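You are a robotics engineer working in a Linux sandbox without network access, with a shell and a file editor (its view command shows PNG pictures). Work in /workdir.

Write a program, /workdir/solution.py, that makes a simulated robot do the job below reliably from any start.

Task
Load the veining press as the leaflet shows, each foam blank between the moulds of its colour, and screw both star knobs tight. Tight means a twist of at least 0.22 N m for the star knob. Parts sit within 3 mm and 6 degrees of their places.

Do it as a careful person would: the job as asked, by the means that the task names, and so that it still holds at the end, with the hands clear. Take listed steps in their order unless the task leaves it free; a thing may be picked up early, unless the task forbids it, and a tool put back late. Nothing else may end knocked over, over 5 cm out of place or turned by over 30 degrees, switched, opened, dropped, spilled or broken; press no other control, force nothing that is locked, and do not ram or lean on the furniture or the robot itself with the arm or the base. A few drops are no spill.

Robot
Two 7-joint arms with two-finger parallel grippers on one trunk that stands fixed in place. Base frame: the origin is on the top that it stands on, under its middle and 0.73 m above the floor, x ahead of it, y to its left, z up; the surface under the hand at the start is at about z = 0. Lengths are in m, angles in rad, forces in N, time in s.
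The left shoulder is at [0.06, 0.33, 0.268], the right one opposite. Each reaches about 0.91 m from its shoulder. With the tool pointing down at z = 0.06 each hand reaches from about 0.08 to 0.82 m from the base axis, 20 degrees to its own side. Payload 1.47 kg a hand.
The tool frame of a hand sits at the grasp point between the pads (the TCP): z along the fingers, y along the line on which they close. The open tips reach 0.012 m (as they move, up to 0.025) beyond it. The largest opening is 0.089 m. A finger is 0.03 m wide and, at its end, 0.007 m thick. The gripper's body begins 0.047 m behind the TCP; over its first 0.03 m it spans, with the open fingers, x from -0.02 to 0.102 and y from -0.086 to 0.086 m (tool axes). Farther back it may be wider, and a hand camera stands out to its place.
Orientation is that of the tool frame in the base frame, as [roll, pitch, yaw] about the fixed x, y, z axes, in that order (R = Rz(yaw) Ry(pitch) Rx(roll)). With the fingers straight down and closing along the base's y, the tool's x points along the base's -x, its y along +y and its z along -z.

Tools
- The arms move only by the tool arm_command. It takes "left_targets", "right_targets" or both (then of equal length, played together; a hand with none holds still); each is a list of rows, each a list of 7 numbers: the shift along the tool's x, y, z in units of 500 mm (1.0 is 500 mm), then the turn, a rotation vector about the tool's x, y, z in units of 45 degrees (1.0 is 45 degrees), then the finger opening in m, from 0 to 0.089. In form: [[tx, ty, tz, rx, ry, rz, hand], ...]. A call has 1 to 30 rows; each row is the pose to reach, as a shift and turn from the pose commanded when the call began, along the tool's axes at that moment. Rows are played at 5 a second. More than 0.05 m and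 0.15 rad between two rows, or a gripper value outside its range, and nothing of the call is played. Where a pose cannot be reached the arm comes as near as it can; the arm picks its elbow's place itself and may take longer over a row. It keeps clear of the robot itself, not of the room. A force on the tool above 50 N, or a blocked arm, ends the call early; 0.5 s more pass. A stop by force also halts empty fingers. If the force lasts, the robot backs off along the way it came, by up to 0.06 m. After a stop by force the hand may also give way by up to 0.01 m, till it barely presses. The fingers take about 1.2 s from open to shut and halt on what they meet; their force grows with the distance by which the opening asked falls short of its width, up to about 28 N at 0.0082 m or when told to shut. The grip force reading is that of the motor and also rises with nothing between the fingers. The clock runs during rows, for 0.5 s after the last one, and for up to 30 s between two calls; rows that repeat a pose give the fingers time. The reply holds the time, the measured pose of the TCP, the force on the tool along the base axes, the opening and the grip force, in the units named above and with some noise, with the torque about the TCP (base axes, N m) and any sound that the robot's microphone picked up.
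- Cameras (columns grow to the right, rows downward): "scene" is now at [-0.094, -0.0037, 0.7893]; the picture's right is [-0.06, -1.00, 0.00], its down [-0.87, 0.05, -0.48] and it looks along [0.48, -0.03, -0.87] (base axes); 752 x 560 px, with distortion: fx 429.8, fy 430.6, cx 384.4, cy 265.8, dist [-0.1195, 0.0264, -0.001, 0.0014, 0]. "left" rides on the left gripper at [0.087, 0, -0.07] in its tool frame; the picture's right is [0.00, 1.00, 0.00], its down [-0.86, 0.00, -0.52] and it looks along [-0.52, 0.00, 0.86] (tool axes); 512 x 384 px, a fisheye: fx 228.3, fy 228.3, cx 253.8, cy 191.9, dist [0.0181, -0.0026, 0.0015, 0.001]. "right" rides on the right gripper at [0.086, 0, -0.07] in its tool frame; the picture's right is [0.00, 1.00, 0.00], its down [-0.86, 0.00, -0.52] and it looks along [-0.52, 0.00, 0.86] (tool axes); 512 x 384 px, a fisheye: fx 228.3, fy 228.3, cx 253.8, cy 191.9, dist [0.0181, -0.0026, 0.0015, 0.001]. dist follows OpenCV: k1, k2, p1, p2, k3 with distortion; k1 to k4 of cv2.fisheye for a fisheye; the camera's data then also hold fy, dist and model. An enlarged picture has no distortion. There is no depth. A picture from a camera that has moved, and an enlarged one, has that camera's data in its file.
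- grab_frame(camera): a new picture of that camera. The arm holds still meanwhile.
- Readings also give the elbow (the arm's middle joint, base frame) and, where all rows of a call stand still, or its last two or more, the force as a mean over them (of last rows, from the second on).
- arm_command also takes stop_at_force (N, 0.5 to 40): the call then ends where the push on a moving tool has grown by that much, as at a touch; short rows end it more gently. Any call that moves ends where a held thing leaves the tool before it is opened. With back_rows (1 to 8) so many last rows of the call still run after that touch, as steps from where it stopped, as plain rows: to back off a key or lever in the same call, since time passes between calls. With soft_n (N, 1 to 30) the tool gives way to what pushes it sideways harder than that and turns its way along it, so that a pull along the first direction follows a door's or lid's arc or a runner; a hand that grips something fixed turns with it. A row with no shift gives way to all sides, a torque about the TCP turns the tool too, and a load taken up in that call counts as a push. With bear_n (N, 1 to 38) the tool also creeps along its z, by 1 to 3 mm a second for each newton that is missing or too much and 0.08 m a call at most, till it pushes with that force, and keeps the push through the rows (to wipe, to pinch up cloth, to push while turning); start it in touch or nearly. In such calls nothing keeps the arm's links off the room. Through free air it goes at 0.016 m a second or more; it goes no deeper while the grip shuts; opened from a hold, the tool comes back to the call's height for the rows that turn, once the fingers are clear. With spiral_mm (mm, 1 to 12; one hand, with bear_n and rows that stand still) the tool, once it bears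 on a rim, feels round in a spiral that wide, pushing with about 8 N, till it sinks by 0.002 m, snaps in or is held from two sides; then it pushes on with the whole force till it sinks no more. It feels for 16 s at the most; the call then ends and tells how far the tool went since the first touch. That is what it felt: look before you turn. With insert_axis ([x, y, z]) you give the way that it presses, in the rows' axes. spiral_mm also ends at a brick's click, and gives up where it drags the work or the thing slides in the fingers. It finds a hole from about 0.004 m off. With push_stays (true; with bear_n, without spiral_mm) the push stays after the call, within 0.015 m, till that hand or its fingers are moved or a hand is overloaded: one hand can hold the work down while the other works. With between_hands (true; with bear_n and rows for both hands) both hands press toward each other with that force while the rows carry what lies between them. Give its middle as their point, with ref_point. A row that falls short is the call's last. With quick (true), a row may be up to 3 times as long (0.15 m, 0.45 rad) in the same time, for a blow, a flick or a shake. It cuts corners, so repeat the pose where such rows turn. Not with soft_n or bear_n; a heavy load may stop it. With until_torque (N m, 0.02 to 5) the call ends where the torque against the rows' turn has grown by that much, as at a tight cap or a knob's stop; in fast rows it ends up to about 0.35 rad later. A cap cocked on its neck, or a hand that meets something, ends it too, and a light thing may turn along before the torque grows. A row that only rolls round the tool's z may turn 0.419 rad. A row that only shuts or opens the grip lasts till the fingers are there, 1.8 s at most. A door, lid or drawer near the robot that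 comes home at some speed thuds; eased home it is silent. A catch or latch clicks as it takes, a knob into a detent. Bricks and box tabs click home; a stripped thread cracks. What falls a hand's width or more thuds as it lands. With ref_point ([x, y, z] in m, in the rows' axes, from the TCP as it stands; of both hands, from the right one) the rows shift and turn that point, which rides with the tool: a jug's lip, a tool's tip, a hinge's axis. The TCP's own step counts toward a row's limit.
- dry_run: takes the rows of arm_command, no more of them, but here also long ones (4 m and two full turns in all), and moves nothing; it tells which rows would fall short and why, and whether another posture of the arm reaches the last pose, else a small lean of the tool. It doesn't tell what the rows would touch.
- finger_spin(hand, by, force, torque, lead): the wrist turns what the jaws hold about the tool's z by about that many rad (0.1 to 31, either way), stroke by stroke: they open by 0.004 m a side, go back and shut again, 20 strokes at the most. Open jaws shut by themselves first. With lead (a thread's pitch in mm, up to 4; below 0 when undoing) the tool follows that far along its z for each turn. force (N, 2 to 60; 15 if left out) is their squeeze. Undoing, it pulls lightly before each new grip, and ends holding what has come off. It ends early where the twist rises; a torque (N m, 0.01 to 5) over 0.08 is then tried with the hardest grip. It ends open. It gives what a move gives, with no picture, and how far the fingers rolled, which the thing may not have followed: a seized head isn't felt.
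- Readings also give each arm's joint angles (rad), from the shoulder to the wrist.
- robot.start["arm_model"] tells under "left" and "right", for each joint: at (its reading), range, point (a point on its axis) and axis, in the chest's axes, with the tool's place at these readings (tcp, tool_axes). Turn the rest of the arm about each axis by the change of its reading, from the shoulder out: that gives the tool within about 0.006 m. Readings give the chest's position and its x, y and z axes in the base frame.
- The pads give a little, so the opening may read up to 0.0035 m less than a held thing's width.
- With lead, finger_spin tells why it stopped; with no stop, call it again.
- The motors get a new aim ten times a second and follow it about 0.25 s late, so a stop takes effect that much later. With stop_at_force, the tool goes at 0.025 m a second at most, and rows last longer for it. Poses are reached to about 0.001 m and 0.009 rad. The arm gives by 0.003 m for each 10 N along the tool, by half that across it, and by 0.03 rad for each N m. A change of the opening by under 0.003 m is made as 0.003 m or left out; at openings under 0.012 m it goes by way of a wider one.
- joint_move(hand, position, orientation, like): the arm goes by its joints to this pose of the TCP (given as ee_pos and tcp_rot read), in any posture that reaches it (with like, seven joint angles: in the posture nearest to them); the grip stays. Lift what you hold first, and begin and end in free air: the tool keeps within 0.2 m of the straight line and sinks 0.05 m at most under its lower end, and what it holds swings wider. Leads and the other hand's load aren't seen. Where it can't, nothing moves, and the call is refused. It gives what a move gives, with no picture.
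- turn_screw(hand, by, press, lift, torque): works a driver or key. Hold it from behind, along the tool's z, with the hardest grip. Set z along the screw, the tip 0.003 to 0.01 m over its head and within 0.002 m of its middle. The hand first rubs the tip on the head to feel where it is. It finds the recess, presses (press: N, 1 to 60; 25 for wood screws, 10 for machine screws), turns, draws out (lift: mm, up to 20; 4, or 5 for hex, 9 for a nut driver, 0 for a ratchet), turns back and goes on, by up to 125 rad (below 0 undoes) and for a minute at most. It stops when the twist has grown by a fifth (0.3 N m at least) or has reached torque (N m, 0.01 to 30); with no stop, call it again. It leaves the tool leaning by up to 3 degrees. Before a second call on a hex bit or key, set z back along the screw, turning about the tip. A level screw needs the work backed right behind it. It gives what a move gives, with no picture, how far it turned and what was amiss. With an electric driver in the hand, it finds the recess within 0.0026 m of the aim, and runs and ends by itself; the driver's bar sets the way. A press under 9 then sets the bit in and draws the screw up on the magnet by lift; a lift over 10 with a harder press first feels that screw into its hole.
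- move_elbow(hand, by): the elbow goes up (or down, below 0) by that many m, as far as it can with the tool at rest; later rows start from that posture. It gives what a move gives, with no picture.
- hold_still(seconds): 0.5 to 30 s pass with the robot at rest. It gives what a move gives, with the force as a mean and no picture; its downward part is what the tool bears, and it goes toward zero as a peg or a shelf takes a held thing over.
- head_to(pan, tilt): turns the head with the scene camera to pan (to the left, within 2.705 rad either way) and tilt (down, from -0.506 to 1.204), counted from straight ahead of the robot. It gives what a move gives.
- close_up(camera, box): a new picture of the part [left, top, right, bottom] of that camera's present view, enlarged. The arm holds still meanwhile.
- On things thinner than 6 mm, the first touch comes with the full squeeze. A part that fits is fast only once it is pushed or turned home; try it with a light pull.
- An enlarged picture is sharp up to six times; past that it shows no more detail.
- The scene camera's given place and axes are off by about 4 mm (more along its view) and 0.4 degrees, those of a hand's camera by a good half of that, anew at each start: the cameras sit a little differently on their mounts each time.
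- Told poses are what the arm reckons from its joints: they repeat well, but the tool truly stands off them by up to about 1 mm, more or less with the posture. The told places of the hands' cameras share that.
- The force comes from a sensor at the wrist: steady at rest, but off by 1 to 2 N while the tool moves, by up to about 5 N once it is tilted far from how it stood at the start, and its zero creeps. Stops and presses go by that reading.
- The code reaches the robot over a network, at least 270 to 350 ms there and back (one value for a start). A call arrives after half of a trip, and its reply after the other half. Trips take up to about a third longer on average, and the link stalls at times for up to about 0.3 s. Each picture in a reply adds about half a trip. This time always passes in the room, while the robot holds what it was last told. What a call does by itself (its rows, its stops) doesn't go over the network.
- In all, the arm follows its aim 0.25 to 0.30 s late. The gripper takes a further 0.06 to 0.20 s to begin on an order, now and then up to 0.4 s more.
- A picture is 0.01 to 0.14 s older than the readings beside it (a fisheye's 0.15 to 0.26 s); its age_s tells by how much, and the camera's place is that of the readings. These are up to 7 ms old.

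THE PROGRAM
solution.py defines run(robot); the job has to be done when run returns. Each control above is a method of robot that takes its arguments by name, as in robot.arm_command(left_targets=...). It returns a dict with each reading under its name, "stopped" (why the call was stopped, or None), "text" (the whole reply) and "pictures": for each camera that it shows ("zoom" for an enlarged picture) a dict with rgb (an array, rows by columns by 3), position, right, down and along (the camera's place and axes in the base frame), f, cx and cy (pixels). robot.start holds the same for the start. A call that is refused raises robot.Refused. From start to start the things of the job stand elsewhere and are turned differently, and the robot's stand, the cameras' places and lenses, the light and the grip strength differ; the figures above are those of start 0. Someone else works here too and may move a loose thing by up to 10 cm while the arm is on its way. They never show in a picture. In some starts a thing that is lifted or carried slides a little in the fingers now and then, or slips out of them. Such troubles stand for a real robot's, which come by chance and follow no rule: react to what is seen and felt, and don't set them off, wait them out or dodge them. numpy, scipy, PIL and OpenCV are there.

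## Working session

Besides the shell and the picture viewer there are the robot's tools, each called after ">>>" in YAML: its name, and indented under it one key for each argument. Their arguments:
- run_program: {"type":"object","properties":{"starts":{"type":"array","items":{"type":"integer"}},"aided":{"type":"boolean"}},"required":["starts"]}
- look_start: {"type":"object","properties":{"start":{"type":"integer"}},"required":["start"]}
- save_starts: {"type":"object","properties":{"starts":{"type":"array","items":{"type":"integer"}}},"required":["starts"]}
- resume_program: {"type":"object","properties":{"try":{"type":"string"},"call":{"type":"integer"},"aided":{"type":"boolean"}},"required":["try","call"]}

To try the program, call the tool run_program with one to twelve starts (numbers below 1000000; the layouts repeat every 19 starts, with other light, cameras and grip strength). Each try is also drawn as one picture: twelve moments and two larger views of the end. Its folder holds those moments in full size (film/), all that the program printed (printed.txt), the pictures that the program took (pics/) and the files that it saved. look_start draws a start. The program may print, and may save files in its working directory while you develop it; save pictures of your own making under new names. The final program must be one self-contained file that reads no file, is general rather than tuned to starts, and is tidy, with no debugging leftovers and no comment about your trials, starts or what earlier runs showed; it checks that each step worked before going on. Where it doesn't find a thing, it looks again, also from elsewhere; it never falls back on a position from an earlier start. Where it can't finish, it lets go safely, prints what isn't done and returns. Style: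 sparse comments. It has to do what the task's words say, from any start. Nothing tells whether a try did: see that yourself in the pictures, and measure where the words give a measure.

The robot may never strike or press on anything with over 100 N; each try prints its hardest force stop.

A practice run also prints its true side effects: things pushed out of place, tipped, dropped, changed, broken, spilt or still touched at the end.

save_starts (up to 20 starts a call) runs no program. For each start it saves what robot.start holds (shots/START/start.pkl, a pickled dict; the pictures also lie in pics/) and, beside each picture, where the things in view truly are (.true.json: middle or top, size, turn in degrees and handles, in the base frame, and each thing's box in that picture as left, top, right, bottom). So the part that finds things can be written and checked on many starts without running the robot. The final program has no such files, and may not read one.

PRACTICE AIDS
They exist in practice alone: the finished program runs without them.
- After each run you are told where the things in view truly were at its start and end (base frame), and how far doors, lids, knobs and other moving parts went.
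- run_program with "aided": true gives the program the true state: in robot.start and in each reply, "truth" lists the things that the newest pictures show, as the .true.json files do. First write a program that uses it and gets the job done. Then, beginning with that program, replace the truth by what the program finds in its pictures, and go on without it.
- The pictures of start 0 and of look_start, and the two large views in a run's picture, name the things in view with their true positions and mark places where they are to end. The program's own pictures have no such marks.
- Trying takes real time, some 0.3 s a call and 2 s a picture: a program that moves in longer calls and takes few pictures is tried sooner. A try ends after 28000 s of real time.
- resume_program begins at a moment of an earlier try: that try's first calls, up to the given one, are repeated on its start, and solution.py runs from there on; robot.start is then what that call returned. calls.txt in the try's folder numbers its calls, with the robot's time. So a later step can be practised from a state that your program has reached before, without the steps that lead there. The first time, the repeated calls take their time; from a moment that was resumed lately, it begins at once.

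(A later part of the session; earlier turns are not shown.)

```bash
cd /workdir && cat src/c_arm.py
```

```text
# ---------------------------------------------------------------- the arms

SHOULDER = np.array([0.06, 0.33, 0.2679])
UPPER_ARM, FOREARM = np.array([0.0525, 0, 0.293]), np.array([-0.0775, 0, 0.3425])
WRIST, TOOL = np.array([-0.076, 0, 0.097]), 0.1498
HALF_TURN, DOWN = np.diag([-1.0, -1.0, 1.0]), np.diag([-1.0, 1.0, -1.0])
WIDEST = 0.089
HAND_BALLS = np.array([(0, 0, -0.2, 0.05), (0, 0, -0.12, 0.055), (0, 0.045, -0.065, 0.04), (0, -0.045, -0.065, 0.04),
                       (0.087, 0, -0.08, 0.03), (-0.04, 0, -0.1, 0.03), (0, 0.035, 0, 0.028), (0, -0.035, 0, 0.028)])
BALL_RADII = np.append([0.062, 0.05, 0.05, 0.058, 0.058, 0.055, 0.05, 0.05, 0.05], HAND_BALLS[:, 3])


class Trouble(Exception):
    """A step did not work; it may on another attempt."""


class Moved(Trouble):
    """The press has to be found again."""


def downward(p, yaw=0.0):
    """A tool pose with the fingers down; at yaw 0 the camera is on the robot's side."""
    return pose(p, turn(2, yaw) @ DOWN)


def tip_depth(opening):
    return math.sqrt(0.055 ** 2 - (opening / 2 - 0.009) ** 2) - 0.0299


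def box_points(xs, ys, zs, step):
    axes = [np.linspace(a, b, math.ceil(abs(b - a) / step) + 1) for a, b in (xs, ys, zs)]
    return np.stack(np.meshgrid(*axes), -1).reshape(-1, 3)


FINGER = ((0, 7), (4, 7.5), (8, 8.5), (14, 11), (20, 13), (30, 17), (40, 21), (50, 27), (60, 34), (75, 48))
BODY = np.concatenate([box_points((-0.021, 0.021), (-0.05, 0.05), (-0.042, -0.042), 0.007),
                       box_points((-0.038, 0.038), (-0.055, 0.055), (-0.062, -0.062), 0.01),
                       box_points((0.03, 0.108), (-0.022, 0.022), (-0.06, -0.06), 0.008),
                       box_points((0.108, 0.108), (-0.022, 0.022), (-0.1, -0.06), 0.015),
                       box_points((-0.062, -0.062), (-0.035, 0.035), (-0.12, -0.078), 0.012),
                       box_points((-0.06, 0.06), (-0.06, 0.06), (-0.2, -0.12), 0.04)])


def finger_points(opening, side, step=0.0055):
    return np.concatenate([box_points((-0.016, 0.016), side * (opening / 2 + np.array([0, thick * MM])),
                                      [tip_depth(opening) - up * MM] * 2, step) for up, thick in FINGER])


@functools.lru_cache(64)
def hand_points(opening):
    return np.concatenate([finger_points(opening, 1), finger_points(opening, -1), BODY])


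def hand_solids(opening):
    palm = Solid(box_points((-0.022, 0.022), (-0.06, 0.06), (-0.08, -0.041), 1))
    return [Solid(finger_points(opening - 0.002, side, 1)) for side in (1, -1)] + [palm]


def links(side, q):
    """The tool's place and axes and the balls that enclose the arm, for rows of joint angles."""
    shoulder = SHOULDER * (1, -side, 1)
    R2 = turn(2, side * q[:, 0]) @ turn(1, q[:, 1])
    R3 = R2 @ turn(2, side * q[:, 2])
    R4 = R3 @ turn(1, q[:, 3])
    R6 = R4 @ turn(2, side * q[:, 4]) @ turn(1, q[:, 5])
    R = R6 @ turn(2, side * q[:, 6]) @ HALF_TURN
    elbow = shoulder + R3 @ UPPER_ARM
    wrist = elbow + R4 @ FOREARM
    tcp = wrist + R6 @ WRIST + R[..., 2] * TOOL
    housing = elbow - side * 0.075 * R4[..., 1]
    balls = [shoulder + side * 0.07 * R2[..., 1], 0.6 * shoulder + 0.4 * elbow, 0.3 * shoulder + 0.7 * elbow,
             elbow, housing, 0.7 * housing + 0.3 * wrist, 0.35 * housing + 0.65 * wrist,
             wrist + 0.04 * R6[..., 1], wrist - 0.04 * R6[..., 1]]
    return tcp, R, np.stack(balls + [tcp + R @ b for b in HAND_BALLS[:, :3]], 1)


def solutions(side, T):
    """The joint angles that reach a tool pose, in steps of the last joint."""
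    q7 = np.linspace(-2.9, 2.9, 233)
    R6 = T[:3, :3] @ HALF_TURN @ turn(2, -side * q7)
    d = T[:3, 3] - T[:3, 2] * TOOL - R6 @ WRIST - SHOULDER * (1, -side, 1)
    a, b = norm(UPPER_ARM), norm(FOREARM)
    straight = math.atan2(UPPER_ARM[0], UPPER_ARM[2]) - math.atan2(FOREARM[0], FOREARM[2])
    rows = []
    with np.errstate(invalid='ignore'):
        q4 = straight + np.arccos((norm(d) ** 2 - a * a - b * b) / (2 * a * b))
        d4 = turn(1, -q4) @ UPPER_ARM + FOREARM
        d6 = np.einsum('nji,nj->ni', R6, d)
        for bend, lean in itertools.product((1, -1), repeat=2):
            q6 = wrap(bend * np.arccos(d4[:, 2] / np.hypot(d6[:, 0], d6[:, 2])) - np.arctan2(d6[:, 0], d6[:, 2]))
            d5 = np.einsum('nij,nj->ni', turn(1, q6), d6)
            q5 = wrap(np.arctan2(0, d4[:, 0]) - np.arctan2(d5[:, 1], d5[:, 0]))
            R3 = R6 @ turn(1, -q6) @ turn(2, -q5) @ turn(1, -q4)
            rows.append(np.stack([side * np.arctan2(lean * R3[:, 1, 2], lean * R3[:, 0, 2]),
                                  lean * np.arccos(R3[:, 2, 2].clip(-1, 1)),
                                  side * np.arctan2(lean * R3[:, 2, 1], -lean * R3[:, 2, 0]), q4, side * q5, q6, q7], 1))
    q = np.concatenate(rows)
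    q = q[np.isfinite(q).all(1)]
    return q[(q > (-2.6, -1.7, -2.0, 0.55, -2.8, -1.5, -3)).all(1) & (q < (2.6, 1.7, 2.0, 3.08, 2.8, 2.9, 3)).all(1)]


def strain(q):
    """How far postures are from an easy one, with the elbow up and no joint near its end."""
    over = np.maximum(abs(q) - (1.5, 1.0, 0, 2.85, 0, 2.3, 2.2), 0)
    return over ** 2 @ (3, 2, 0.7, 25, 0.2, 3, 4)


class Arm:
    def __init__(self, rig, name):
        self.rig, self.name, self.side = rig, name, 1 if name == 'right' else -1
        self.aim, self.opening = self.tool, min(self.width, WIDEST)
        self.correction = np.eye(4)
        self.held, self.held_width = None, 0.0
        picture = rig.robot.start['pictures'][name]
        self.lens = picture
        self.mount = inverse(self.tool) @ Shot(picture).told

    def reading(self, key):
        return np.array(self.rig.state[f'{self.name}_{key}'], float)

    @property
    def tool(self):
        return pose(self.reading('ee_pos'), Rotation.from_euler('xyz', self.reading('tcp_rot')).as_matrix())

    @property
    def joints(self):
        return self.reading('joint angles')

    @property
    def width(self):
        return float(self.reading('gripper_width'))

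    @property
    def other(self):
        return self.rig.arms['left' if self.name == 'right' else 'right']

    def room(self, q):
        """The least distance of each posture from the walls, the mast, the other arm and the arm's own foot."""
        balls = links(self.side, q)[2]
        low, high = self.rig.walls
        gaps = [np.minimum(balls - low, high - balls)[..., :2].min(2) - BALL_RADII,
                balls[:, :10, 2] - BALL_RADII[:10] - 0.07, norm(balls[..., :2]) - 0.06 - BALL_RADII]
        for side in (1, -1):
            foot = balls[:, 7:] - SHOULDER * (1, side, 1)
            foot[..., 2] = np.maximum(foot[..., 2], 0)
            gaps.append(norm(foot) - 0.06 - BALL_RADII[7:])
        theirs = links(-self.side, self.other.joints[None])[2][0]
        gaps.append((norm(balls[:, :, None] - theirs) - BALL_RADII).min(2) - BALL_RADII)
        gaps.append((norm(balls[:, 9:, None] - balls[:, None, :3]) - BALL_RADII[:3]).min(2) - BALL_RADII[9:] + 0.015)
        return np.concatenate(gaps, 1).min(1)

    def posture(self, T, near=None, centred=False):
        """The best joint angles for a tool pose and their cost; None where there are none."""
        q = solutions(self.side, T)
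        if len(q):
            cost = strain(q) if near is None else 0.2 * strain(q) + 3 * norm(q - near) ** 2
            cost = cost + 3 * centred * q[:, 6] ** 2
            order = np.argsort(cost)[:160]
            q, room = q[order], self.room(q[order])
            cost = np.where(room > 0.012, cost[order] + 40 * np.maximum(0.035 - room, 0), np.inf)
            if np.isfinite(cost.min()):
                return q[cost.argmin()], cost.min()
        return None, np.inf

    def path_clear(self, start, end, solids):
        q = start + np.linspace(0, 1, max(6, math.ceil(abs(end - start).max() / 0.04)))[:, None] * (end - start)
        room = self.room(q)
        if room.min() < min(0.012, room[0] - 0.002):
            return False
        points = hand_points(self.opening)[::3]
        if self.held:
            points = np.concatenate([points, carry(self.held.T, self.held.shape.points[::3])])
        gaps = [min(clearance(p, solids), p[:, 2].min() - 0.02)
                for p in (carry(pose(*link), points) for link in zip(*links(self.side, q)[:2]))]
        return min(gaps) > min(0.012, gaps[0] - 0.002, gaps[-1] - 0.002)

    def travel(self, T, near=None):
        """Goes by the joints to a pose in free air, over higher poses where the direct way is not clear."""
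        goal = self.posture(T, near)[0]
        if goal is None:
            raise Trouble('a pose is out of reach')
        start, here, solids = self.joints, self.tool, self.rig.obstacles()
        home = downward((0.36, -self.side * 0.2, 0.26), self.side * math.pi / 2)
        rise, fall = shifted(here, 0.1 * UP), shifted(T, 0.1 * UP)
        for vias in ([], [(rise, start)], [(fall, goal)], [(rise, start), (fall, goal)], [(home, None)],
                     [(rise, start), (home, None), (fall, goal)]):
            route = [(V, self.posture(V, like)[0]) for V, like in vias] + [(T, goal)]
            postures = [start] + [q for _, q in route]
            if all(q is not None for q in postures) and all(
                    self.path_clear(a, b, solids) for a, b in zip(postures, postures[1:])):
                break
        else:
            raise Trouble('there is no clear way')
        for V, q in route:
            stop = self.rig.call('joint_move', hand=self.name, position=V[:3, 3].tolist(), like=q.tolist(),
                                 orientation=Rotation.from_matrix(V[:3, :3]).as_euler('xyz').tolist())['stopped']
            self.aim = self.tool
            self.check_hold()
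            if stop or norm(self.aim[:3, 3] - V[:3, 3]) > 0.006:
                raise Trouble(f'the {self.name} arm did not arrive: {stop}')

    def row(self, T, opening=None):
        step = inverse(self.aim) @ T
        return [*(step[:3, 3] / 0.5).tolist(), *(spin_of(step[:3, :3]) / (math.pi / 4)).tolist(),
                float(self.opening if opening is None else opening)]

    def play(self, rows, end, **options):
        """Plays rows that lead to the pose end; returns why they stopped, or None."""
        stop = self.rig.call('arm_command', **{self.name + '_targets': rows}, **options)['stopped']
        miss = inverse(end) @ self.tool
        reached = not stop and norm(miss[:3, 3]) < 2.2 * MM and norm(spin_of(miss[:3, :3])) < 0.02
        self.aim = end if reached else self.tool
        return stop

    def move(self, T, guard=None, gently=0.0, step=0.02):
        """Moves straight to a pose, the last stretch gently; returns whether something stopped it."""
        shift, twist = T[:3, 3] - self.aim[:3, 3], spin_of(T[:3, :3] @ self.aim[:3, :3].T)
        slow = min(gently / max(norm(shift), 1e-6), 1.0)
        n = max(math.ceil(max(norm(shift) / step, norm(twist) / 0.12) * (1 - slow)), int(slow < 1))
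        shares = [(1 - slow) * k / n for k in range(1, n + 1)]
        n = min(math.ceil(slow * norm(shift) / (1.3 * MM)), 30 - n)
        shares += [1 - slow + slow * k / n for k in range(1, n + 1)]
        rows = [self.row(pose(self.aim[:3, 3] + s * shift, spin(s * twist) @ self.aim[:3, :3])) for s in shares or [1]]
        stop = self.play(rows, T, **({'stop_at_force': guard} if guard else {}))
        self.check_hold()
        if not stop and norm(self.tool[:3, 3] - T[:3, 3]) > 0.005:
            raise Trouble(f'the {self.name} arm fell short')
        return bool(stop)

    def roll(self, angle, step, push=0.0, before=(), after=(), **options):
        """Pushes along the tool's z and rolls round it, between two lists of openings; returns whether it stopped."""
        n = math.ceil(abs(angle) / step)
        self.opening = before[-1] if before else self.opening
        rows = [[0, 0, 0, 0, 0, 0, opening] for opening in before]
        rows += [[0, 0, push / 0.5, 0, 0, angle * k / n / (math.pi / 4), self.opening] for k in range(n + 1)]
        rows += [rows[-1][:6] + [opening] for opening in after]
        self.opening = rows[-1][6]
        return bool(self.play(rows, self.aim @ pose((0, 0, push), turn(2, angle)), **options))

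    def grip(self, opening):
        opening = float(np.clip(opening, 0, WIDEST))
        if abs(opening - self.opening) > 0.001:
            self.opening = opening
            self.play([self.row(self.aim)], self.aim)

    def check_hold(self):
        if self.held and (self.width < self.held_width - 0.004 or self.reading('finger_force') < 2):
            name, self.held = self.held.shape.name, None
            self.rig.last_seen[name] = self.tool[:3, 3] * (1, 1, 0)
            raise Trouble(f'the {name} slipped out')

    def look(self, point, radius):
        """An enlarged picture of the ball of that radius round a point."""
        tool = self.tool
        x, y, z = local = carry(inverse(tool @ self.correction @ self.mount), point)
        off_axis = max(math.hypot(x, y), 1e-9)
        uv = self.lens['f'] * math.atan2(off_axis, z) / off_axis * local[:2] + (self.lens['cx'], self.lens['cy'])
        half = max(self.lens['f'] * math.atan(radius / norm(local)), 30)
        picture = self.rig.close_up(self.name, self.lens, uv, np.array([half, half]))
        blockers = [s.at(tool) for s in hand_solids(self.width)]
        return Shot(picture, tool @ self.correction @ inverse(tool), self.rig.casts[self.name], blockers)
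```

```bash
cd /workdir && cat src/e_task.py
```

```text
# ---------------------------------------------------------------- grasps

HOVER = 0.112
STEEPEST = 1.1


class Grasp:
    """The tool's pose on a part, the part's width there, and what speaks against it."""

    def __init__(self, tips, R, width, cost):
        self.width, self.cost = width * MM, cost
        self.T = pose(np.array(tips) * MM, R) @ pose((0, 0, -tip_depth(self.width)))


def pinches(name):
    """Where a part can be pinched: yaw, place along x, width, cost, sideways shifts, heights of the tips."""
    if 'mould' in name:
        heights = (7.5, 11, 2.5) if 'lower' in name else (9, 12.5, 2.5)
        return [(k * 90, 0, 58 if k % 2 else 48, 0, (0, 9, -9), heights) for k in range(4)]
    if 'blank' in name:
        x, width = (-6.4, 29) if 'leaf' in name else (7.5, 33)
        return [(k * 180, x, width, 0, (0,), (-1.8, 0.4)) for k in range(2)]
    if name == 'bar':
        return [(k * 90, 0, 52, 0, (0, 15, -15, 30, -30, 45, -45), (2.5,)) for k in (1, 3)]
    if name == 'knob':
        return [(k * 30, 0, 39 if k % 2 else 34.5, 3 * (k % 2), (0, 5, -5), (7, 2.5)) for k in range(12)]
    if name == 'sleeve':
        return [(k * 30, 0, 18, 0, (0, 3.5, -3.5, 7, -7), (14, 2.5)) for k in range(12)]
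    return [(k * 30, 0, 24, 0, (0,), (1.0,)) for k in range(12)]


@functools.cache
def grasps(shape):
    found, top = [], shape.size[2] / MM
    pitches = range(-165, 181, 15) if top > 15 else (0, 15, -15) if top > 10 else (0,)
    for (yaw, x, width, cost, shifts, heights), pitch in itertools.product(pinches(shape.name), pitches):
        R = turn(2, math.radians(yaw))
        along, corner = math.cos(math.radians(pitch)), 16 * abs(math.sin(math.radians(pitch)))
        if abs(along) < 0.3:
            levels = [top / 2]
        else:
            levels = [h + corner for h in heights] if along > 0 else [top - heights[-1] - corner]
        for shift, (rank, z) in itertools.product(shifts, enumerate(levels)):
            if z < top - 2 or len(levels) == 1 or rank == len(levels) - 1:
                found.append(Grasp(R @ (shift, 0, z) + (x, 0, 0), R @ DOWN @ turn(1, math.radians(pitch)), width,
                                   cost + 7 * abs(shift) * MM / shape.radius + 1.2 * rank))
    return found


def lean(T):
    return math.acos(min(1.0, -T[2, 2]))


def lean_cost(T):
    return 6 * lean(T)


def variants(shape, T):
    """The poses in which a part looks the same."""
    period = shape.period or math.pi / 6
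    return [T @ pose(R=turn(2, k * period)) for k in range(round(2 * math.pi / period))]


def nearest_variant(shape, T, like):
    yaw = yaw_of(inverse(T) @ like)
    return T @ pose(R=turn(2, yaw - wrap(yaw, shape.period) if shape.period else yaw))


Plan = namedtuple('Plan', 'cost arm thing grasp opening joints goal goals steepest')


class Handler:
    """Takes parts up and lays them down."""

    def __init__(self, robot):
        self.rig = Rig(robot)
        self.failed = []

    def rate(self, arm, T, openings, solids):
        """The cost of bringing the hand down to a pose, with the posture and the opening for it."""
        options = [(np.inf, None)]
        for rank, opening in enumerate(openings):
            points = carry(T, hand_points(opening))
            if clearance(points, [TABLE] + self.rig.board.solids()) > 0.0002:
                gap = clearance(points, solids, 0.008)
                options += [(3 * (1 - gap / 0.008) ** 2 + 0.4 * rank ** 2, opening)] * int(gap > 0.0008)
        cost, opening = min(options, key=lambda option: option[0])
        if opening:
            joints, strained = arm.posture(T)
            if joints is not None:
                high = arm.posture(shifted(T, (HOVER + 0.04 - T[2, 3]) * UP), joints)[0]
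                if high is not None and abs(high - joints).max() < 0.9:
                    return cost + strained + 0.3 * strain(high) + lean_cost(T), joints, opening
        return np.inf, None, None

    def landing(self, arm, hold, width, goals, steepest, solids, known):
        """The cheapest of the goals for a part that is held so, and its cost."""
        best = np.inf, None
        for goal in goals:
            T = goal @ hold
            key = arm.name, width, T.round(3).tobytes()
            if lean(T) < steepest and abs(T[2, 1]) < 0.3 and lean_cost(T) < best[0]:
                if key not in known:
                    known[key] = self.rate(arm, T, [width + 0.006], solids)[0]
                best = min(best, (known[key], goal), key=lambda b: b[0])
        return best

    def covered(self, thing):
        higher = [t for t in self.rig.loose if t.middle[2] > thing.middle[2] + 0.003]
        return clearance(carry(thing.T, thing.shape.points), [s for t in higher for s in t.shadows()]) < -0.002

    def plan(self, thing, goals, arms, steepest):
        """The best way for one of the arms to take a thing and to lay it in one of the goal poses."""
        if self.covered(thing):
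            return None
        solids, best, known, options = self.rig.obstacles(thing), None, {}, []
        ups = np.array([goal[2, :3] for goal in goals])
        for arm, grasp in itertools.product(arms, grasps(thing.shape)):
            T, least = thing.T @ grasp.T, math.acos(min(1.0, (-ups @ grasp.T[:3, 2]).max()))
            if lean(T) < STEEPEST and abs(T[2, 1]) < 0.7 and least < steepest:
                cost = grasp.cost + 4 * max(0.0, arm.side * (T[1, 3] - self.rig.base.T[1, 3]) + 0.05)
                cost += 2 * self.failed.count((arm, grasp)) + 6 * abs(T[2, 1])
                options.append((cost + lean_cost(T) + 6 * least, cost, arm, grasp, T))
        for bound, cost, arm, grasp, T in sorted(options, key=lambda option: option[0]):
            if best and bound >= best.cost:
                break
            more, joints, opening = self.rate(arm, T, grasp.width + np.array([0.014, 0.009, 0.005]), solids)
            if cost + more < (best.cost if best else np.inf):
                last, goal = self.landing(arm, grasp.T, grasp.width, goals, steepest, solids, known)
                if cost + more + last < (best.cost if best else np.inf):
                    best = Plan(cost + more + last, arm, thing, grasp, opening, joints, goal, goals, steepest)
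        return best

    def above(self, arm, T, height=HOVER):
        """The pose over T at which the hand and its load are that high."""
        points = hand_points(arm.opening)
        if arm.held:
            points = np.concatenate([points, carry(arm.held.T, arm.held.shape.corners)])
        return shifted(T, (height - carry(T, points)[:, 2].min()) * UP)

    def rise(self, arm):
        T = self.above(arm, arm.aim)
        if T[2, 3] > arm.aim[2, 3] + 0.002:
            arm.move(T, step=0.016)

    def approach(self, plan):
        """Brings the open hand over the thing and looks closely; returns the plan as it stands after that."""
        rig, arm, thing = self.rig, plan.arm, plan.thing
        rig.park(arm.other)
        for _ in range(3):
            arm.travel(self.above(arm, thing.T @ plan.grasp.T), plan.joints)
            arm.grip(plan.opening)
            if not rig.inspect(arm, thing):
                raise Trouble(f'the {thing.shape.name} is not where it was')
            plan = self.plan(thing, plan.goals, [arm], plan.steepest)
            if not plan:
                raise Trouble(f'the {thing.shape.name} cannot be taken as planned')
            T = thing.T @ plan.grasp.T
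            if norm(spin_of(T[:3, :3] @ arm.aim[:3, :3].T)) < 0.35 and norm((T - arm.aim)[:2, 3]) < 0.03:
                break
        else:
            arm.travel(self.above(arm, T), plan.joints)
        arm.grip(plan.opening)
        return plan

    def pick(self, plan):
        plan = self.approach(plan)
        rig, arm, thing, width = self.rig, plan.arm, plan.thing, plan.grasp.width
        name, T = thing.shape.name, thing.T @ plan.grasp.T
        self.failed.append((arm, plan.grasp))
        entry = shifted(T, 0.025 * (UP - T[:3, 1] * T[2, 1]))
        arm.move(self.above(arm, entry, HOVER - 0.015))
        blocked = abs(T[2, 1]) > 0.04 and arm.move(entry, guard=5)
        lowest = carry(T, hand_points(width))[:, 2].min() - rig.ground(T[:3, 3])
        if lowest < 0.0015 and not blocked:
            arm.move(shifted(T, -(lowest + 0.003) * UP), guard=4, gently=0.008)
            arm.move(shifted(arm.aim, 0.0011 * UP))
        elif not blocked:
            arm.move(T, guard=5, gently=0.004)
        if arm.tool[2, 3] > T[2, 3] + 0.003:
            raise Trouble(f'the fingers met something over the {name}')
        arm.grip(width - (0.0045 if 'blank' in name else 0.012))
        if abs(arm.width - width) > (0.006 if name == 'knob' else 0.003) or arm.reading('finger_force') < 3:
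            arm.grip(plan.opening)
            raise Trouble(f'the fingers missed the {name}')
        rig.loose.remove(thing)
        arm.held, arm.held_width = Thing(thing.shape, inverse(arm.tool) @ thing.T), arm.width
        self.rise(arm)
        self.failed.pop()
        return plan

    def measure_hold(self, arm):
        """Measures how the part lies in the fingers."""
        held, tool = arm.held, arm.tool
        shape, before = held.shape, tool @ held.T
        if shape.radius > 0.1:
            shots = [arm.look(carry(before, (0, y * MM, 0.012)), 0.045) for y in STUDS]
        else:
            shots = [arm.look(carry(before, shape.middle), shape.radius + 0.01)]
        arm.check_hold()
        axes, best = tool[:3, :3], (0, None)
        slides = itertools.product((0, -0.005, 0.005), (0, 0.004, 0.008), (0, -0.2, 0.2))
        for x, z, pitch in sorted(slides, key=np.count_nonzero):
            guess = tool @ pose((x, 0, z + 0.02), turn(1, pitch)) @ pose((0, 0, -0.02)) @ held.T
            T, found, share = refine(shots, shape, guess, [0.004, 0.0015, 0.004, 0.01, 0.12, 0.03], 3 * MM, axes=axes)
            best = max(best, (found * (share > 0.1), T), key=lambda b: b[0])
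            if best[0] > 0.85:
                break
        found, T = best
        if found < 0.55:
            raise Trouble(f'the {shape.name} does not show in the fingers')
        tilt = np.cross(T[:3, 2], before[:3, 2])
        if norm(tilt) < 0.04 and shape.radius < 0.1:
            guess = lying(shape, carry(T, shape.middle), spin(tilt) @ T[:3, :3])
            T = refine(shots, shape, guess, [0.004, 0.0015, 0.002, 0.002, 0.004, 0.03], 1.5 * MM, axes=axes)[0]
        held.T = inverse(tool) @ T
        return found

    def release(self, arm):
        thing, arm.held = Thing(arm.held.shape, arm.tool @ arm.held.T), None
        self.rig.last_seen[thing.shape.name] = thing.middle
        arm.grip(arm.held_width + 0.007)
        self.rise(arm)
        return thing

    def spots(self, shape, near, but=None):
        """A few free and level places for a part, near a point."""
        rig, solids, options = self.rig, self.rig.obstacles(but), []
        long = shape.radius > 0.1
        radius, spine = (0.03, np.outer(np.arange(-4, 5) * 0.026, (0, 1, 0))) if long else (shape.radius, np.zeros((1, 3)))
        for x, y in itertools.product(np.arange(0.15, rig.board.T[0, 3] + 0.14, 0.02), np.arange(-0.42, 0.45, 0.02)):
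            point = np.array([x, y + rig.board.T[1, 3], 0.008])
            gap = clearance(point + spine, solids, 0.1 + radius) - radius
            rim = lift(circle(radius, n=4), 0)
            grounds = {rig.ground(point + p) for p in np.concatenate([spine[0] + rim, spine[-1] + rim])}
            cramped = max(0.0, 0.27 - math.hypot(x - SHOULDER[0], abs(point[1]) - SHOULDER[1])) + max(0.0, 0.22 - x)
            if gap > 0.012 and len(grounds) == 1:
                options.append((gap - 0.08 * norm(point - near) - 0.6 * cramped, point * (1, 1, 0) + grounds.pop() * UP))
        chosen = []
        for _, point in sorted(options, key=lambda option: -option[0]):
            if len(chosen) < 3 and all(norm(point - other) > 0.09 for other in chosen):
                chosen.append(point)
        return chosen

    def resting(self, shape, near, but=None):
        """Lists of poses for a part at free places: first upright, then otherwise."""
        yaws = np.arange(0, 2 * math.pi, math.pi if shape.radius > 0.1 else math.pi / 6)
        spots = self.spots(shape, near, but)

        def rank(R):
            return round(abs(R[2, 2]) if shape.flip else R[2, 2])

        for _, turns in itertools.groupby(shape.rests if spots else (), rank):
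            yield [lying(shape, spot + standing(shape, R) * UP, turn(2, yaw) @ R)
                   for R in turns for spot in spots for yaw in yaws]

    def lay_down(self, arm, goal):
        T = goal @ inverse(arm.held.T)
        arm.travel(self.above(arm, T), arm.posture(T)[0])
        with suppress(Trouble):
            self.measure_hold(arm)
        if not arm.held:
            raise Trouble('a part slipped out')
        T = goal @ inverse(arm.held.T)
        arm.move(self.above(arm, T, HOVER - 0.015))
        arm.move(shifted(T, -0.004 * UP), guard=4, gently=0.01)
        self.rig.enter(self.release(arm))

    def put_aside(self, arm):
        """Lays down what the hand holds, at a free place."""
        for goals in self.resting(arm.held.shape, arm.tool[:3, 3]):
            goal = self.landing(arm, inverse(arm.held.T), arm.held_width, goals, STEEPEST, self.rig.obstacles(), {})[1]
            if goal is not None:
                return self.lay_down(arm, goal)
        raise Trouble(f'there is no place for the {arm.held.shape.name}')

    def shift(self, thing):
        """Moves a part to a free place, as near to upright as one grasp allows; returns whether it could."""
        for goals in self.resting(thing.shape, thing.middle, thing):
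            plan = self.plan(thing, goals, self.rig.arms.values(), STEEPEST)
            if plan:
                plan = self.pick(plan)
                self.lay_down(plan.arm, plan.goal)
                return True
        return False

    def free(self, thing):
        """Makes a part easier to take: moves it or, if it is hemmed in, a neighbour."""
        points = carry(thing.T, thing.shape.points)
        gaps = {t: clearance(points, t.shadows(), 0.06) for t in self.rig.loose if t is not thing}
        if not any(self.shift(t) for t in [thing] + sorted((t for t in gaps if gaps[t] < 0.06), key=gaps.get)):
            self.rig.forget(thing)
            raise Trouble(f'the {thing.shape.name} cannot be taken')


# ---------------------------------------------------------------- the job

STUD_TOP = 0.079
PITCH = 0.00125
STROKE = 4 * math.pi / 3


class Seat:
    """A place in the press: its pose on the base, and the height at which a part enters it."""

    def __init__(self, name, y, z, mouth, on=None):
        self.name, self.shape, self.on = name, SHAPES[name], on
        self.T, self.mouth = pose((0, y * MM, z * MM)), mouth * MM
        self.on_stud = self.mouth >= STUD_TOP - MM


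def leaflet():
    lower = {kind: Seat(f'lower {kind} mould', y, 12, 17) for kind, y in POCKETS.items()}
    return [*lower.values(),
            *(Seat(f'{kind} blank', y, 23, 30, lower[kind]) for kind, y in POCKETS.items()),
            *(Seat(f'upper {kind} mould', y, 25, 30, lower[kind]) for kind, y in POCKETS.items()),
            *(Seat('sleeve', y, 12, 79) for y in STUDS), Seat('bar', 0, 44, 79),
            *(Seat('washer', y, 56, 79) for y in STUDS), *(Seat('knob', y, 69, 79) for y in STUDS)]


class Job(Handler):
    def __init__(self, robot):
        super().__init__(robot)
        self.seats, self.tight = leaflet(), set()

    def seat_pose(self, seat):
        """Where the part is to lie, in the base's frame."""
        if seat.on:
            return self.rig.seated[seat.on].T @ inverse(seat.on.T) @ seat.T
        return seat.T

    def aim_at(self, arm, seat):
        """The tool pose that puts the held part on its seat."""
        goal = nearest_variant(seat.shape, self.rig.base.T @ self.seat_pose(seat), arm.tool @ arm.held.T)
        return goal @ inverse(arm.held.T)

    def measure_mould(self, seat, shots):
        """Measures the lower mould that a blank or an upper mould goes into."""
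        rig, mould = self.rig, self.rig.seated[seat.on]
        T, found, share = refine(shots, mould.shape, rig.base.T @ mould.T, [0.002, 0.002, 3e-4, 0.002, 0.002, 0.03],
                                 2 * MM, rig.base.solids())
        if found > 0.75 and share > 0.5:
            mould.T = level(inverse(rig.base.T) @ T)

    def insert(self, arm, seat, goal):
        """Lowers the held part on to its seat and lets go."""
        rig = self.rig
        aside = np.array([-0.06 if seat.name == 'bar' else 0, 0, 0])
        T = goal @ inverse(arm.held.T)
        arm.travel(shifted(self.above(arm, T), aside), arm.posture(T)[0])
        depth = seat.mouth - seat.T[2, 3]
        for attempt in range(6):
            self.measure_hold(arm)
            mouth = carry(rig.base.T, seat.T[:3, 3] * (1, 1, 0) + seat.mouth * UP)
            shots = rig.measure_base(arm, mouth - 0.02 * UP * seat.on_stud if seat.name != 'bar' else None)
            if seat.on:
                self.measure_mould(seat, shots[1:])
            T = self.aim_at(arm, seat)
            arm.move(shifted(T, (arm.aim[2, 3] - T[2, 3]) * UP))
            if attempt == 0 and not seat.on_stud:
                arm.move(shifted(T, (depth + 0.018) * UP), guard=6)
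                continue
            if 'blank' in seat.name:
                arm.move(self.above(arm, T, mouth[2] + 0.0012), guard=4, gently=0.004)
                break
            entered = depth - 0.0045 if seat.on_stud else 0.002
            arm.move(shifted(T, (depth - 0.006 if seat.on_stud else -0.0015) * UP), guard=4, gently=0.011)
            if arm.tool[2, 3] - T[2, 3] > entered and attempt >= 2:
                arm.play([arm.row(arm.aim)] * 3, arm.aim, bear_n=8, spiral_mm=3)
                arm.aim = arm.tool
                arm.check_hold()
                T = shifted(arm.aim, (T[2, 3] - arm.aim[2, 3]) * UP)
            if arm.tool[2, 3] - T[2, 3] < entered:
                if seat.on_stud:
                    arm.move(shifted(T, -(0.004 if seat.name == 'knob' else 0.001) * UP), guard=5, gently=0.006)
                break
            arm.move(shifted(arm.aim, (T[2, 3] + depth + 0.022 - arm.aim[2, 3]) * UP))
            if seat.name == 'bar':
                arm.move(shifted(arm.aim, aside))
        else:
            raise Trouble(f'the {seat.name} does not go in')
        self.release(arm)

    def view_seat(self, arm, seat):
        """The pose, on the base, of the part on a seat; None where none shows there."""
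        rig, shape = self.rig, seat.shape
        known = rig.seated.get(seat)
        expected = rig.seated[seat] = known or Thing(shape, self.seat_pose(seat))
        try:
            middle = carry(rig.base.T, expected.middle)
            shot = rig.measure_base(arm, middle if shape.radius < 0.1 else None, shape.radius + 0.015)[-1]
        finally:
            del rig.seated[seat]
            others = rig.blockers()
            rig.seated.update({seat: known} if known else {})
        want = rig.base.T @ expected.T
        if seat.on:
            others = [s for s in others if s.corners[:, 2].max() > want[2, 3] + 0.012]
        if 'blank' in seat.name:
            cavity = CAVITIES[seat.name.split()[0]]
            others.append(Mouth(carry(want, np.concatenate([lift(cavity, 6.5), lift(cavity, 7.5)]) * MM)))
            if veins(shot, carry(want, lift(0.5 * cavity, 0) * MM)) > 0.04:
                return None
        guesses = [want]
        if seat.name == 'knob':
            guesses = [want @ pose((0, 0, z), turn(2, k * math.pi / 18)) for k in range(6) for z in (0, -0.004, 0.004)]
        T, found, share = max((refine([shot], shape, G, [0.003, 0.003, 0.004, 0.05, 0.05, 0.1], 3 * MM, others)
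                               for G in guesses), key=lambda r: r[1])
        if found > 0.65 and share > 0.3 and colour_miss(shot, shape, T) < 0.3:
            return inverse(rig.base.T) @ T

    def check_seat(self, arm, seat, views=(None, 1.6, -2.6)):
        """Looks whether the seat holds its part as it should, and enters it in the list if so."""
        rig, want = self.rig, self.seat_pose(seat)
        for turned in views:
            if turned is not None:
                rig.view_from(arm, carry(rig.base.T, want[:3, 3]), 0.17, turned)
            T = self.view_seat(arm, seat)
            if T is not None:
                error = inverse(want) @ T
                straight = error[2, 2] > 0.996 and (abs(yaw_of(error)) < 0.08 or seat.shape.period < 1.1)
                if straight and norm(error[:2, 3]) < 0.0025 and abs(error[2, 3]) < 0.003:
                    rig.seated[seat] = Thing(seat.shape, level(T))
                    return True
        return False

    def find(self, seat):
        """Accounts for a missing part, which may lie on this seat."""
        rig = self.rig
        place = carry(rig.base.T, seat.T[:3, 3])
        if norm((rig.last_seen.get(seat.name, place + 1) - place)[:2]) < 0.03:
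            if self.check_seat(rig.nearer_arm(place), seat, (0,)):
                return
        rig.recover(seat.name)
        there = [t for t in rig.loose if t.shape is seat.shape and norm(t.T[:3, 3] - place) < 0.006]
        if there or rig.missing(seat.name) > 0:
            rig.loose = [t for t in rig.loose if t not in there]
            if self.check_seat(rig.nearer_arm(place), seat, (0, 1.6)):
                return
            rig.loose += there
        if rig.missing(seat.name) > 0:
            lids = [t for t in rig.loose if t.shape.size[0] > 1.2 * seat.shape.size[0] and t.middle[2] > 0.017]
            if not any(self.shift(t) for t in sorted(lids, key=lambda t: -t.shape.radius)):
                raise Trouble(f'the {seat.name} is nowhere to be seen')

    def fill(self, seat):
        """Takes one step toward having the part on its seat."""
        rig = self.rig
        things = [t for t in rig.loose if t.shape is seat.shape]
        if not things or (rig.missing(seat.name) > 0 and seat.name in rig.last_seen):
            return self.find(seat)
        raised = shifted(rig.base.T @ self.seat_pose(seat), (0.01 if 'blank' in seat.name else 0.002) * UP)
        plans = [self.plan(t, variants(seat.shape, raised), rig.arms.values(), 0.55) for t in things]
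        if not any(plans):
            return self.free(things[0])
        plan = self.pick(min(filter(None, plans), key=lambda p: p.cost))
        self.insert(plan.arm, seat, plan.goal)
        if not self.check_seat(plan.arm, seat):
            raise Trouble(f'the {seat.name} does not sit right')
        del rig.last_seen[seat.name]

    def reach_knob(self, arm, seat):
        """Brings the open fingers round a knob, with the wrist turned back for a stroke."""
        rig, knob = self.rig, self.rig.seated[seat]
        rig.park(arm.other)
        holds = [Grasp((0, 0, 7), turn(2, k * math.pi / 3) @ DOWN, 34.5, 0).T for k in range(6)]
        postures = [arm.posture(rig.base.T @ knob.T @ hold, centred=True) for hold in holds]
        (joints, cost), hold = min(zip(postures, holds), key=lambda option: option[0][1])
        if joints is None:
            raise Trouble('a knob is out of reach')
        hold = hold @ pose(R=turn(2, -STROKE / 2))
        arm.travel(self.above(arm, rig.base.T @ knob.T @ hold), joints - np.eye(7)[6] * arm.side * STROKE / 2)
        arm.grip(0.05)
        T = self.view_seat(arm, seat)
        if T is None:
            raise Trouble('a knob does not show on its stud')
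        knob.T = nearest_variant(knob.shape, level(T), knob.T)
        T = rig.base.T @ knob.T @ hold
        arm.move(self.above(arm, T, HOVER - 0.005))
        if arm.move(T, guard=5):
            raise Trouble('the fingers met something over a knob')

    def screw(self, seat):
        arm = self.rig.arms['left']
        self.reach_knob(arm, seat)
        arm.grip(0.02)
        for stroke in range(24):
            start = arm.aim
            stopped = arm.roll(STROKE, 0.4 if stroke < 7 else 0.2, 0.0012, until_torque=0.08)
            if stopped:
                break
            arm.roll(-STROKE, 0.4, PITCH * STROKE / 2 / math.pi - 0.0012, [0.05], [0.05, 0.02])
        self.rig.call('hold_still', seconds=1)
        arm.grip(0.05)
        self.rise(arm)
        self.rig.seated[seat].T[2, 3] = 0.061
        self.tight.add(seat)

    def regroup(self, trouble):
        """Gets both hands empty and clear after a step has failed."""
        rig = self.rig
        for arm in rig.arms.values():
            arm.aim = arm.tool
            if not arm.held and arm.reading('finger_force') > 2:
                arm.grip(arm.width + 0.012)
            self.rise(arm)
            if arm.held:
                self.put_aside(arm)
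        if isinstance(trouble, Moved):
            rig.find_base(rig.overview())

    def persist(self, what, step, done, tries=12):
        trouble = None
        for _ in range(tries):
            try:
                if trouble:
                    self.regroup(trouble)
                    trouble = None
                if not done():
                    step()
                if done():
                    return
            except Trouble as caught:
                print(f'{what}: {caught}')
                trouble = trouble if isinstance(trouble, Moved) else caught
        raise Trouble(what)

    def work(self):
        rig = self.rig
        if not rig.base:
            rig.survey()
        for seat in self.seats:
            self.persist(f'placing the {seat.name}', lambda: self.fill(seat), lambda: seat in rig.seated)
        for seat in self.seats[-2:]:
            self.persist('screwing a knob', lambda: self.screw(seat), lambda: seat in self.tight, 2)
        for arm in rig.arms.values():
            rig.park(arm)


def run(robot):
    try:
        Job(robot).work()
    except Trouble as trouble:
        print('Not done:', trouble)
```

```bash
cd /workdir && cat src/d_rig.py
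```

```text
# ---------------------------------------------------------------- what is where

PARTS = ['lower leaf mould', 'lower petal mould', 'upper leaf mould', 'upper petal mould', 'bar', 'knob', 'washer',
         'leaf blank', 'petal blank', 'sleeve']
BOARD_TOP = 0.006
TABLE = Solid(box_points((-1, 1), (-1, 1), (-0.1, 0), 2))


def level(T):
    return pose(T[:3, 3], turn(2, yaw_of(T)))


def on_board(T):
    return pose((*T[:2, 3], BOARD_TOP), turn(2, yaw_of(T)))


def righted(shape, T):
    """The same pose, the right way up where the part has no top, and with a level y axis as far as it can."""
    if shape.flip and T[2, 2] < -0.01:
        T = lying(shape, carry(T, shape.middle), T[:3, :3] @ turn(0, math.pi))
    if not shape.period and T[2, 2] < 0.995:
        T = T @ pose(R=turn(2, math.atan2(T[2, 1], T[2, 0])))
    return T


class Rig:
    """The robot and what it knows of the table."""

    def __init__(self, robot):
        self.robot, self.state = robot, dict(robot.start)
        self.casts = {name: np.zeros(2) for name in ('scene', 'left', 'right')}
        self.scene_correction = np.eye(4)
        self.arms = {name: Arm(self, name) for name in ('left', 'right')}
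        self.board = self.base = None
        self.loose, self.seated, self.last_seen = [], {}, {}

    def call(self, name, **arguments):
        try:
            reply = getattr(self.robot, name)(**arguments)
        except self.robot.Refused as refusal:
            raise Trouble(f'{name} was refused: {refusal}')
        self.state.update(reply)
        return reply

    def close_up(self, camera, lens, uv, half):
        size = np.array(lens['rgb'].shape[1::-1])
        half = half * min(1, (size / 2 / half).min())
        uv = np.clip(uv, half, size - half)
        box = np.concatenate([uv - half, uv + half]).round().astype(int).tolist()
        return self.call('close_up', camera=camera, box=box)['pictures']['zoom']

    def scene(self, point, radius):
        lens = self.robot.start['pictures']['scene']
        view = Shot(lens)
        ray = (view.project(np.asarray(point)) - view.centre) / view.f
        uv = view.centre + view.f * ray * (1 + lens['dist'][0] * min(ray @ ray, 1))
        half = radius / view.pixel(np.asarray(point)) * np.array([1, view.size[1] / view.size[0]])
        return Shot(self.close_up('scene', lens, uv, half), self.scene_correction, self.casts['scene'])

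    @property
    def walls(self):
        """The room that the arms may use; a narrow one until the board is found."""
        x, y = self.board.T[:2, 3] if self.board else (0.32, 0.1)
        return np.array([-1, y - 0.595, 0]), np.array([x + 0.36, 1.2, 2])

    @property
    def zone(self):
        x, y = self.board.T[:2, 3]
        return np.array([0.06, y - 0.58]), np.array([x + 0.3, y + 0.56])

    @property
    def holders(self):
        return Thing(HOLDERS, self.board.T)

    def in_press(self):
        return [Thing(t.shape, self.base.T @ t.T) for t in self.seated.values()]

    def things(self):
        return ([self.base] if self.base else []) + self.in_press() + self.loose

    def obstacles(self, but=None):
        return [s for t in self.things() + [self.holders] if t is not but for s in t.shadows()] if self.board else []

    def blockers(self, but=None):
        return [s for t in self.things() if t is not but for s in t.solids()]

    def floors(self, point, margin=0.0, but=None):
        """The heights of the tops under a point, or within a margin of it."""
        solids = self.board.solids() + self.holders.solids()[:STANDS] + self.blockers(but)
        tops = [s.corners[:, 2].max() for s in solids]
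        return [0.0] + [top for s, top in zip(solids, tops) if (s.planes @ (*point[:2], top - MM, 1)).max() < margin]

    def ground(self, point):
        return BOARD_TOP * (abs(carry(inverse(self.board.T), point)[:2]) < self.board.shape.size[:2] / 2).all()

    def nearer_arm(self, point):
        return self.arms['left' if point[1] > self.board.T[1, 3] - 0.05 else 'right']

    def park(self, arm):
        y = self.board.T[1, 3] if self.board else 0.1
        place = np.array([0.37, y - arm.side * 0.42, 0.3])
        if norm(arm.tool[:3, 3] - place) > 0.03:
            arm.travel(downward(place, math.pi - arm.side * 0.3))

    def view_from(self, arm, point, height, turned=None):
        """Brings the hand's camera over a point; with turned, from that much farther round."""
        self.park(arm.other)
        poses = [downward((*point[:2], height), k * math.pi / 6) @ pose((0.03 - 0.3 * height, 0, 0)) for k in range(12)]
        like = turn(2, turned or 0) @ arm.tool[:3, :3]
        costs = [arm.posture(T)[1] + (3 if turned else 0.3) * norm(spin_of(T[:3, :3] @ like.T)) for T in poses]
        arm.travel(poses[int(np.argmin(costs))])

    def missing(self, name):
        held = [arm.held for arm in self.arms.values() if arm.held]
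        return SHAPES[name].count - sum(t.shape.name == name for t in self.loose + held + list(self.seated.values()))

    def enter(self, thing):
        """Enters a missing part in the list, unless another thing is known to lie just there."""
        if self.missing(thing.shape.name) > 0 and all(
                norm(t.middle - thing.middle) > 0.014 or abs(t.middle - thing.middle)[2] > 0.011
                or t.shape.radius > 0.1 > thing.shape.radius for t in self.things()):
            self.loose.append(Thing(thing.shape, righted(thing.shape, thing.T)))

    def forget(self, thing):
        self.loose.remove(thing)
        self.last_seen[thing.shape.name] = thing.middle

    def gather(self, shots, names=PARTS):
        """Adds the missing parts that lie in the open in these pictures."""
        for name in names:
            if self.missing(name) > 0:
                taken = self.blockers() + self.holders.solids()[-1:]
                found = [(*f, shot) for shot in shots for f in detect(shot, SHAPES[name], self.zone, taken)]
                for merit, thing, shot in sorted(found, key=lambda f: -f[0]):
                    self.settle(shot, thing, merit)
                    self.enter(thing)

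    def scrutinize(self, shot, shape, seed, but=None):
        """The best pose of a part near a place, however it may have fallen, and its merit."""
        tops = [top for z in (0.01, 0.04) for top in self.floors(shot.ground(shot.project(seed), z), 0.004, but)]
        floors = [0.004]
        for top in sorted(tops):
            floors += [top] * int(floors[-1] + 0.009 < top < 0.07)
        return examine(shot, shape, seed, floors, self.blockers(but), True)

    def comb(self, shots, name):
        """Searches these pictures for a missing part that may have fallen over, or on to something."""
        self.gather(shots, [name])
        shape, leaflet = SHAPES[name], self.holders.solids()[-1]
        for shot in shots:
            places = seeds(shot, shape, self.zone, self.blockers(), 0.009, 0.4)
            places = (p for p in places if not leaflet.hides(shot.eye, p[None])[0])
            for seed in itertools.islice(places, 3 if shape.radius > 0.024 else 8):
                if self.missing(name) <= 0:
                    return
                merit, T = self.scrutinize(shot, shape, seed)
                if merit > 0.8:
                    self.enter(Thing(shape, T))

    def find_board(self):
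        shape = SHAPES['board']
        for radius in (0.62, 0.8, 0.55):
            shot = self.scene((0.35, 0, 0), radius)
            guesses = [pose((0.35, 0, 0), turn(2, a)) for a in np.arange(-8, 9) * 0.04]
            fits = [refine([shot], shape, T, [0.05, 0.05, 1e-4, 1e-4, 1e-4, 0.1], 0.016)
                    for _, T in search(shot, shape, guesses, 0.22)]
            T, found, _ = max(fits, key=lambda f: f[1])
            if found > 0.4:
                self.board = Thing(shape, level(T))
                self.casts['scene'] = self.casts['scene'] + colour_cast(shot, shape, T)
                return
        raise Trouble('the board is not in sight')

    def overview(self):
        """Pictures of the whole table from the head, with the arms out of the way."""
        for arm in self.arms.values():
            self.park(arm)
        if not self.board:
            self.find_board()
        return [self.scene(carry(self.board.T, (-0.055, y, 0)), 0.27) for y in (0, 0.31, -0.33)]

    def find_base(self, shots):
        """Finds the base, with all that it holds, in pictures from the head."""
        press = assembly(self.base.shape if self.base else SHAPES['base'], self.seated.values())
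        found = [f for shot in shots for f in detect(shot, press, self.zone, self.holders.solids()[-1:], BOARD_TOP)]
        if not found:
            raise Trouble('the press base is not in sight')
        self.base = Thing(SHAPES['base'], on_board(max(found, key=lambda f: f[0])[1].T))

    def hunt(self, names, thorough=False):
        """Looks for missing parts with the hands' cameras, place by place, until all are found."""
        places = [(x, y) for x in (-0.11, 0.06) for y in (0.34, -0.36, 0.11, -0.13)]
        lost = [name for name in names if self.missing(name) > 0]
        side = 1 if lost and ('mould' in lost[0] or 'blank' in lost[0]) else -1
        for x, y in sorted(places, key=lambda p: (p[1] * side < 0, abs(p[1]) < 0.2)):
            if not any(self.missing(name) > 0 for name in names):
                return
            point = carry(self.board.T, (x, y, 0))
            arm = self.nearer_arm(point)
            try:
                self.view_from(arm, point, 0.22)
            except Trouble:
                continue
            shots = [arm.look(point, 0.17)]
            self.gather(shots, names)
            for name in names * thorough:
                self.comb(shots, name)

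    def calibrate(self, arm):
        """Finds how the hand's camera truly sits, from views of the base."""
        shape, views = SHAPES['base'], []
        self.park(arm.other)
        for x, y, z, yaw in ((-0.07, 0.02, 0.2, 3.14), (0.0, -0.03, 0.135, 1.7), (-0.035, 0.0, 0.135, 3.14),
                             (0.0, 0.03, 0.135, 4.6), (0.02, 0.0, 0.16, 5.8)):
            try:
                arm.travel(downward(carry(self.base.T, (x, y * arm.side, z)), yaw * arm.side))
            except Trouble:
                continue
            shot = arm.look(self.base.middle - 0.02 * UP, 0.135)
            merit, T = track(shot, self.base, 0.025)
            if not merit:
                raise Trouble('the press base has moved')
            self.base.T = on_board(T)
            self.casts[arm.name] = self.casts[arm.name] + 0.6 * colour_cast(shot, shape, T)
            trace = Trace(shot, shape, T, 0.7 * MM)
            gaps, strength = trace.match(T, 1.0)
            views.append((arm.tool, trace, trace.uv + trace.normals * gaps[:, None], np.sqrt(trace.weight * strength)))
        if len(views) < 3:
            raise Trouble('too few views of the press base')

        def mounted(x):
            return arm.mount @ pose(x[:3], spin(x[3:6])) @ inverse(arm.mount)

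        def errors(x):
            base, out = self.base.T @ pose((*x[6:8], 0), turn(2, x[8])), [x[:3] / 0.003, x[3:6] / 0.003]
            for tool, trace, seen, weight in views:
                trace.shot.camera = tool @ mounted(x) @ inverse(tool) @ trace.shot.told
                out.append(((trace.shot.project(carry(base, trace.points)) - seen) * trace.normals).sum(1) * weight)
            return np.concatenate(out)

        fit = least_squares(errors, np.zeros(9), loss='soft_l1', x_scale=MM)
        if np.percentile(abs(fit.fun), 90) > 2 or norm(fit.x[:3]) > 0.012:
            raise Trouble('the views of the press base disagree')
        arm.correction = mounted(fit.x)
        self.base.T = self.base.T @ pose((*fit.x[6:8], 0), turn(2, fit.x[8]))
        return fit

    def survey(self):
        self.board = self.base = None
        self.loose, self.scene_correction = [], np.eye(4)
        shots = self.overview()
        self.find_base(shots[:1])
        self.gather(shots)
        seen = self.base.T.copy()
        for name in ('right', 'left'):
            self.calibrate(self.arms[name])
        shift = self.base.T[:3, 3] - seen[:3, 3]
        if norm(shift) < 0.02:
            self.scene_correction = pose(shift)
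            for thing in self.loose + [self.board]:
                thing.T = shifted(thing.T, shift)
        self.hunt(PARTS)

    def recover(self, name):
        """Searches for a part: where it was last, then from the head, then from the hands."""
        if name in self.last_seen:
            point = self.last_seen.pop(name) * (1, 1, 0)
            arm = self.nearer_arm(point)
            with suppress(Trouble):
                self.view_from(arm, point, 0.18)
                self.comb([arm.look(point, 0.13)], name)
        if self.missing(name) > 0:
            self.comb(self.overview(), name)
        self.hunt([name], True)

    def settle(self, shot, thing, merit):
        """Sets a part flat on what lies under it, where the picture bears that out."""
        shape, T = thing.shape, thing.T
        uv, others = shot.project(thing.middle), self.blockers(thing)
        for floor in sorted(set(self.floors(thing.middle, 0.012, thing)), reverse=True):
            flat = lying(shape, shot.ground(uv, floor + shape.middle[2]), turn(2, yaw_of(T)))
            under = max(top for top in self.floors(flat[:3, 3], but=thing) if top < floor + 0.012)
            close = abs(T[2, 3] - floor) < 0.012 and T[2, 2] > math.cos(0.2 if shape.radius < 0.1 else 0.015)
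            if close and abs(under - floor) < MM:
                flat, found, _ = refine([shot], shape, flat, [0.003, 0.003, 1e-4, 1e-4, 1e-4, 0.05], 1.5 * MM, others)
                if found > min(merit - 0.04, 0.93):
                    thing.T = flat
                    return

    def inspect(self, arm, target):
        """Measures a part and its neighbours from close by; returns whether it is still there."""
        shape = target.shape
        wide = arm.look(target.middle, max(0.115, shape.radius + 0.03))
        gone = []
        for thing in self.loose:
            near = norm(thing.middle - target.middle) < 0.07 + shape.radius + thing.shape.radius
            if near and Trace(wide, thing.shape, thing.T, MM, self.blockers(thing)).share > 0.7:
                merit, T = track(wide, thing, others=self.blockers(thing))
                if merit:
                    thing.T = righted(thing.shape, T)
                    self.settle(wide, thing, merit)
                elif thing is not target:
                    gone.append(thing)
        self.loose = [t for t in self.loose if t not in gone]
        self.gather([wide])
        self.loose += [t for t in gone if self.missing(t.shape.name) > 0]
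        close = wide if shape.radius > 0.1 else arm.look(target.middle, shape.radius + 0.014)
        merit, T = track(close, target, 0.008, self.blockers(target))
        if merit < 0.9:
            merit, T = max((merit, T), self.scrutinize(close, shape, target.middle, target), key=lambda r: r[0])
        if merit < 0.7:
            self.forget(target)
            self.gather([wide], [shape.name])
            return False
        target.T = righted(shape, T)
        self.settle(close, target, merit)
        return True

    def measure_base(self, arm, point=None, radius=0.055):
        """Measures the base past what lies on it and what the hand holds; returns the pictures."""
        shots = [arm.look(self.base.middle - 0.02 * UP, 0.135)]
        if point is not None:
            shots.append(arm.look(point, radius))
        for shot in shots if arm.held else ():
            shot.blockers += Thing(arm.held.shape, arm.tool @ arm.held.T).solids()
        shape, fits = self.base.shape, []
        turned = [self.base.T @ pose(R=turn(2, a)) for a in np.arange(-6, 7) * 0.04]
        for wider in (False, True):
            guesses = search(shots[0], assembly(shape, self.seated.values()), turned, 0.03) if wider else [(0, self.base.T)]
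            for _, T in guesses:
                others = [s for t in self.seated.values() for s in Thing(t.shape, T @ t.T).solids()]
                others += [s for t in self.loose for s in t.solids()]
                fits.append(refine(shots, shape, T, [0.004, 0.004, 0.001, 0.002, 0.002, 0.04], 3 * MM, others))
            T, found, share = max(fits, key=lambda f: f[1])
            if found > (0.55 if wider else 0.8) and share > 0.12:
                self.base.T = level(T)
                return shots
        raise Moved('the press base is not where it was')
```

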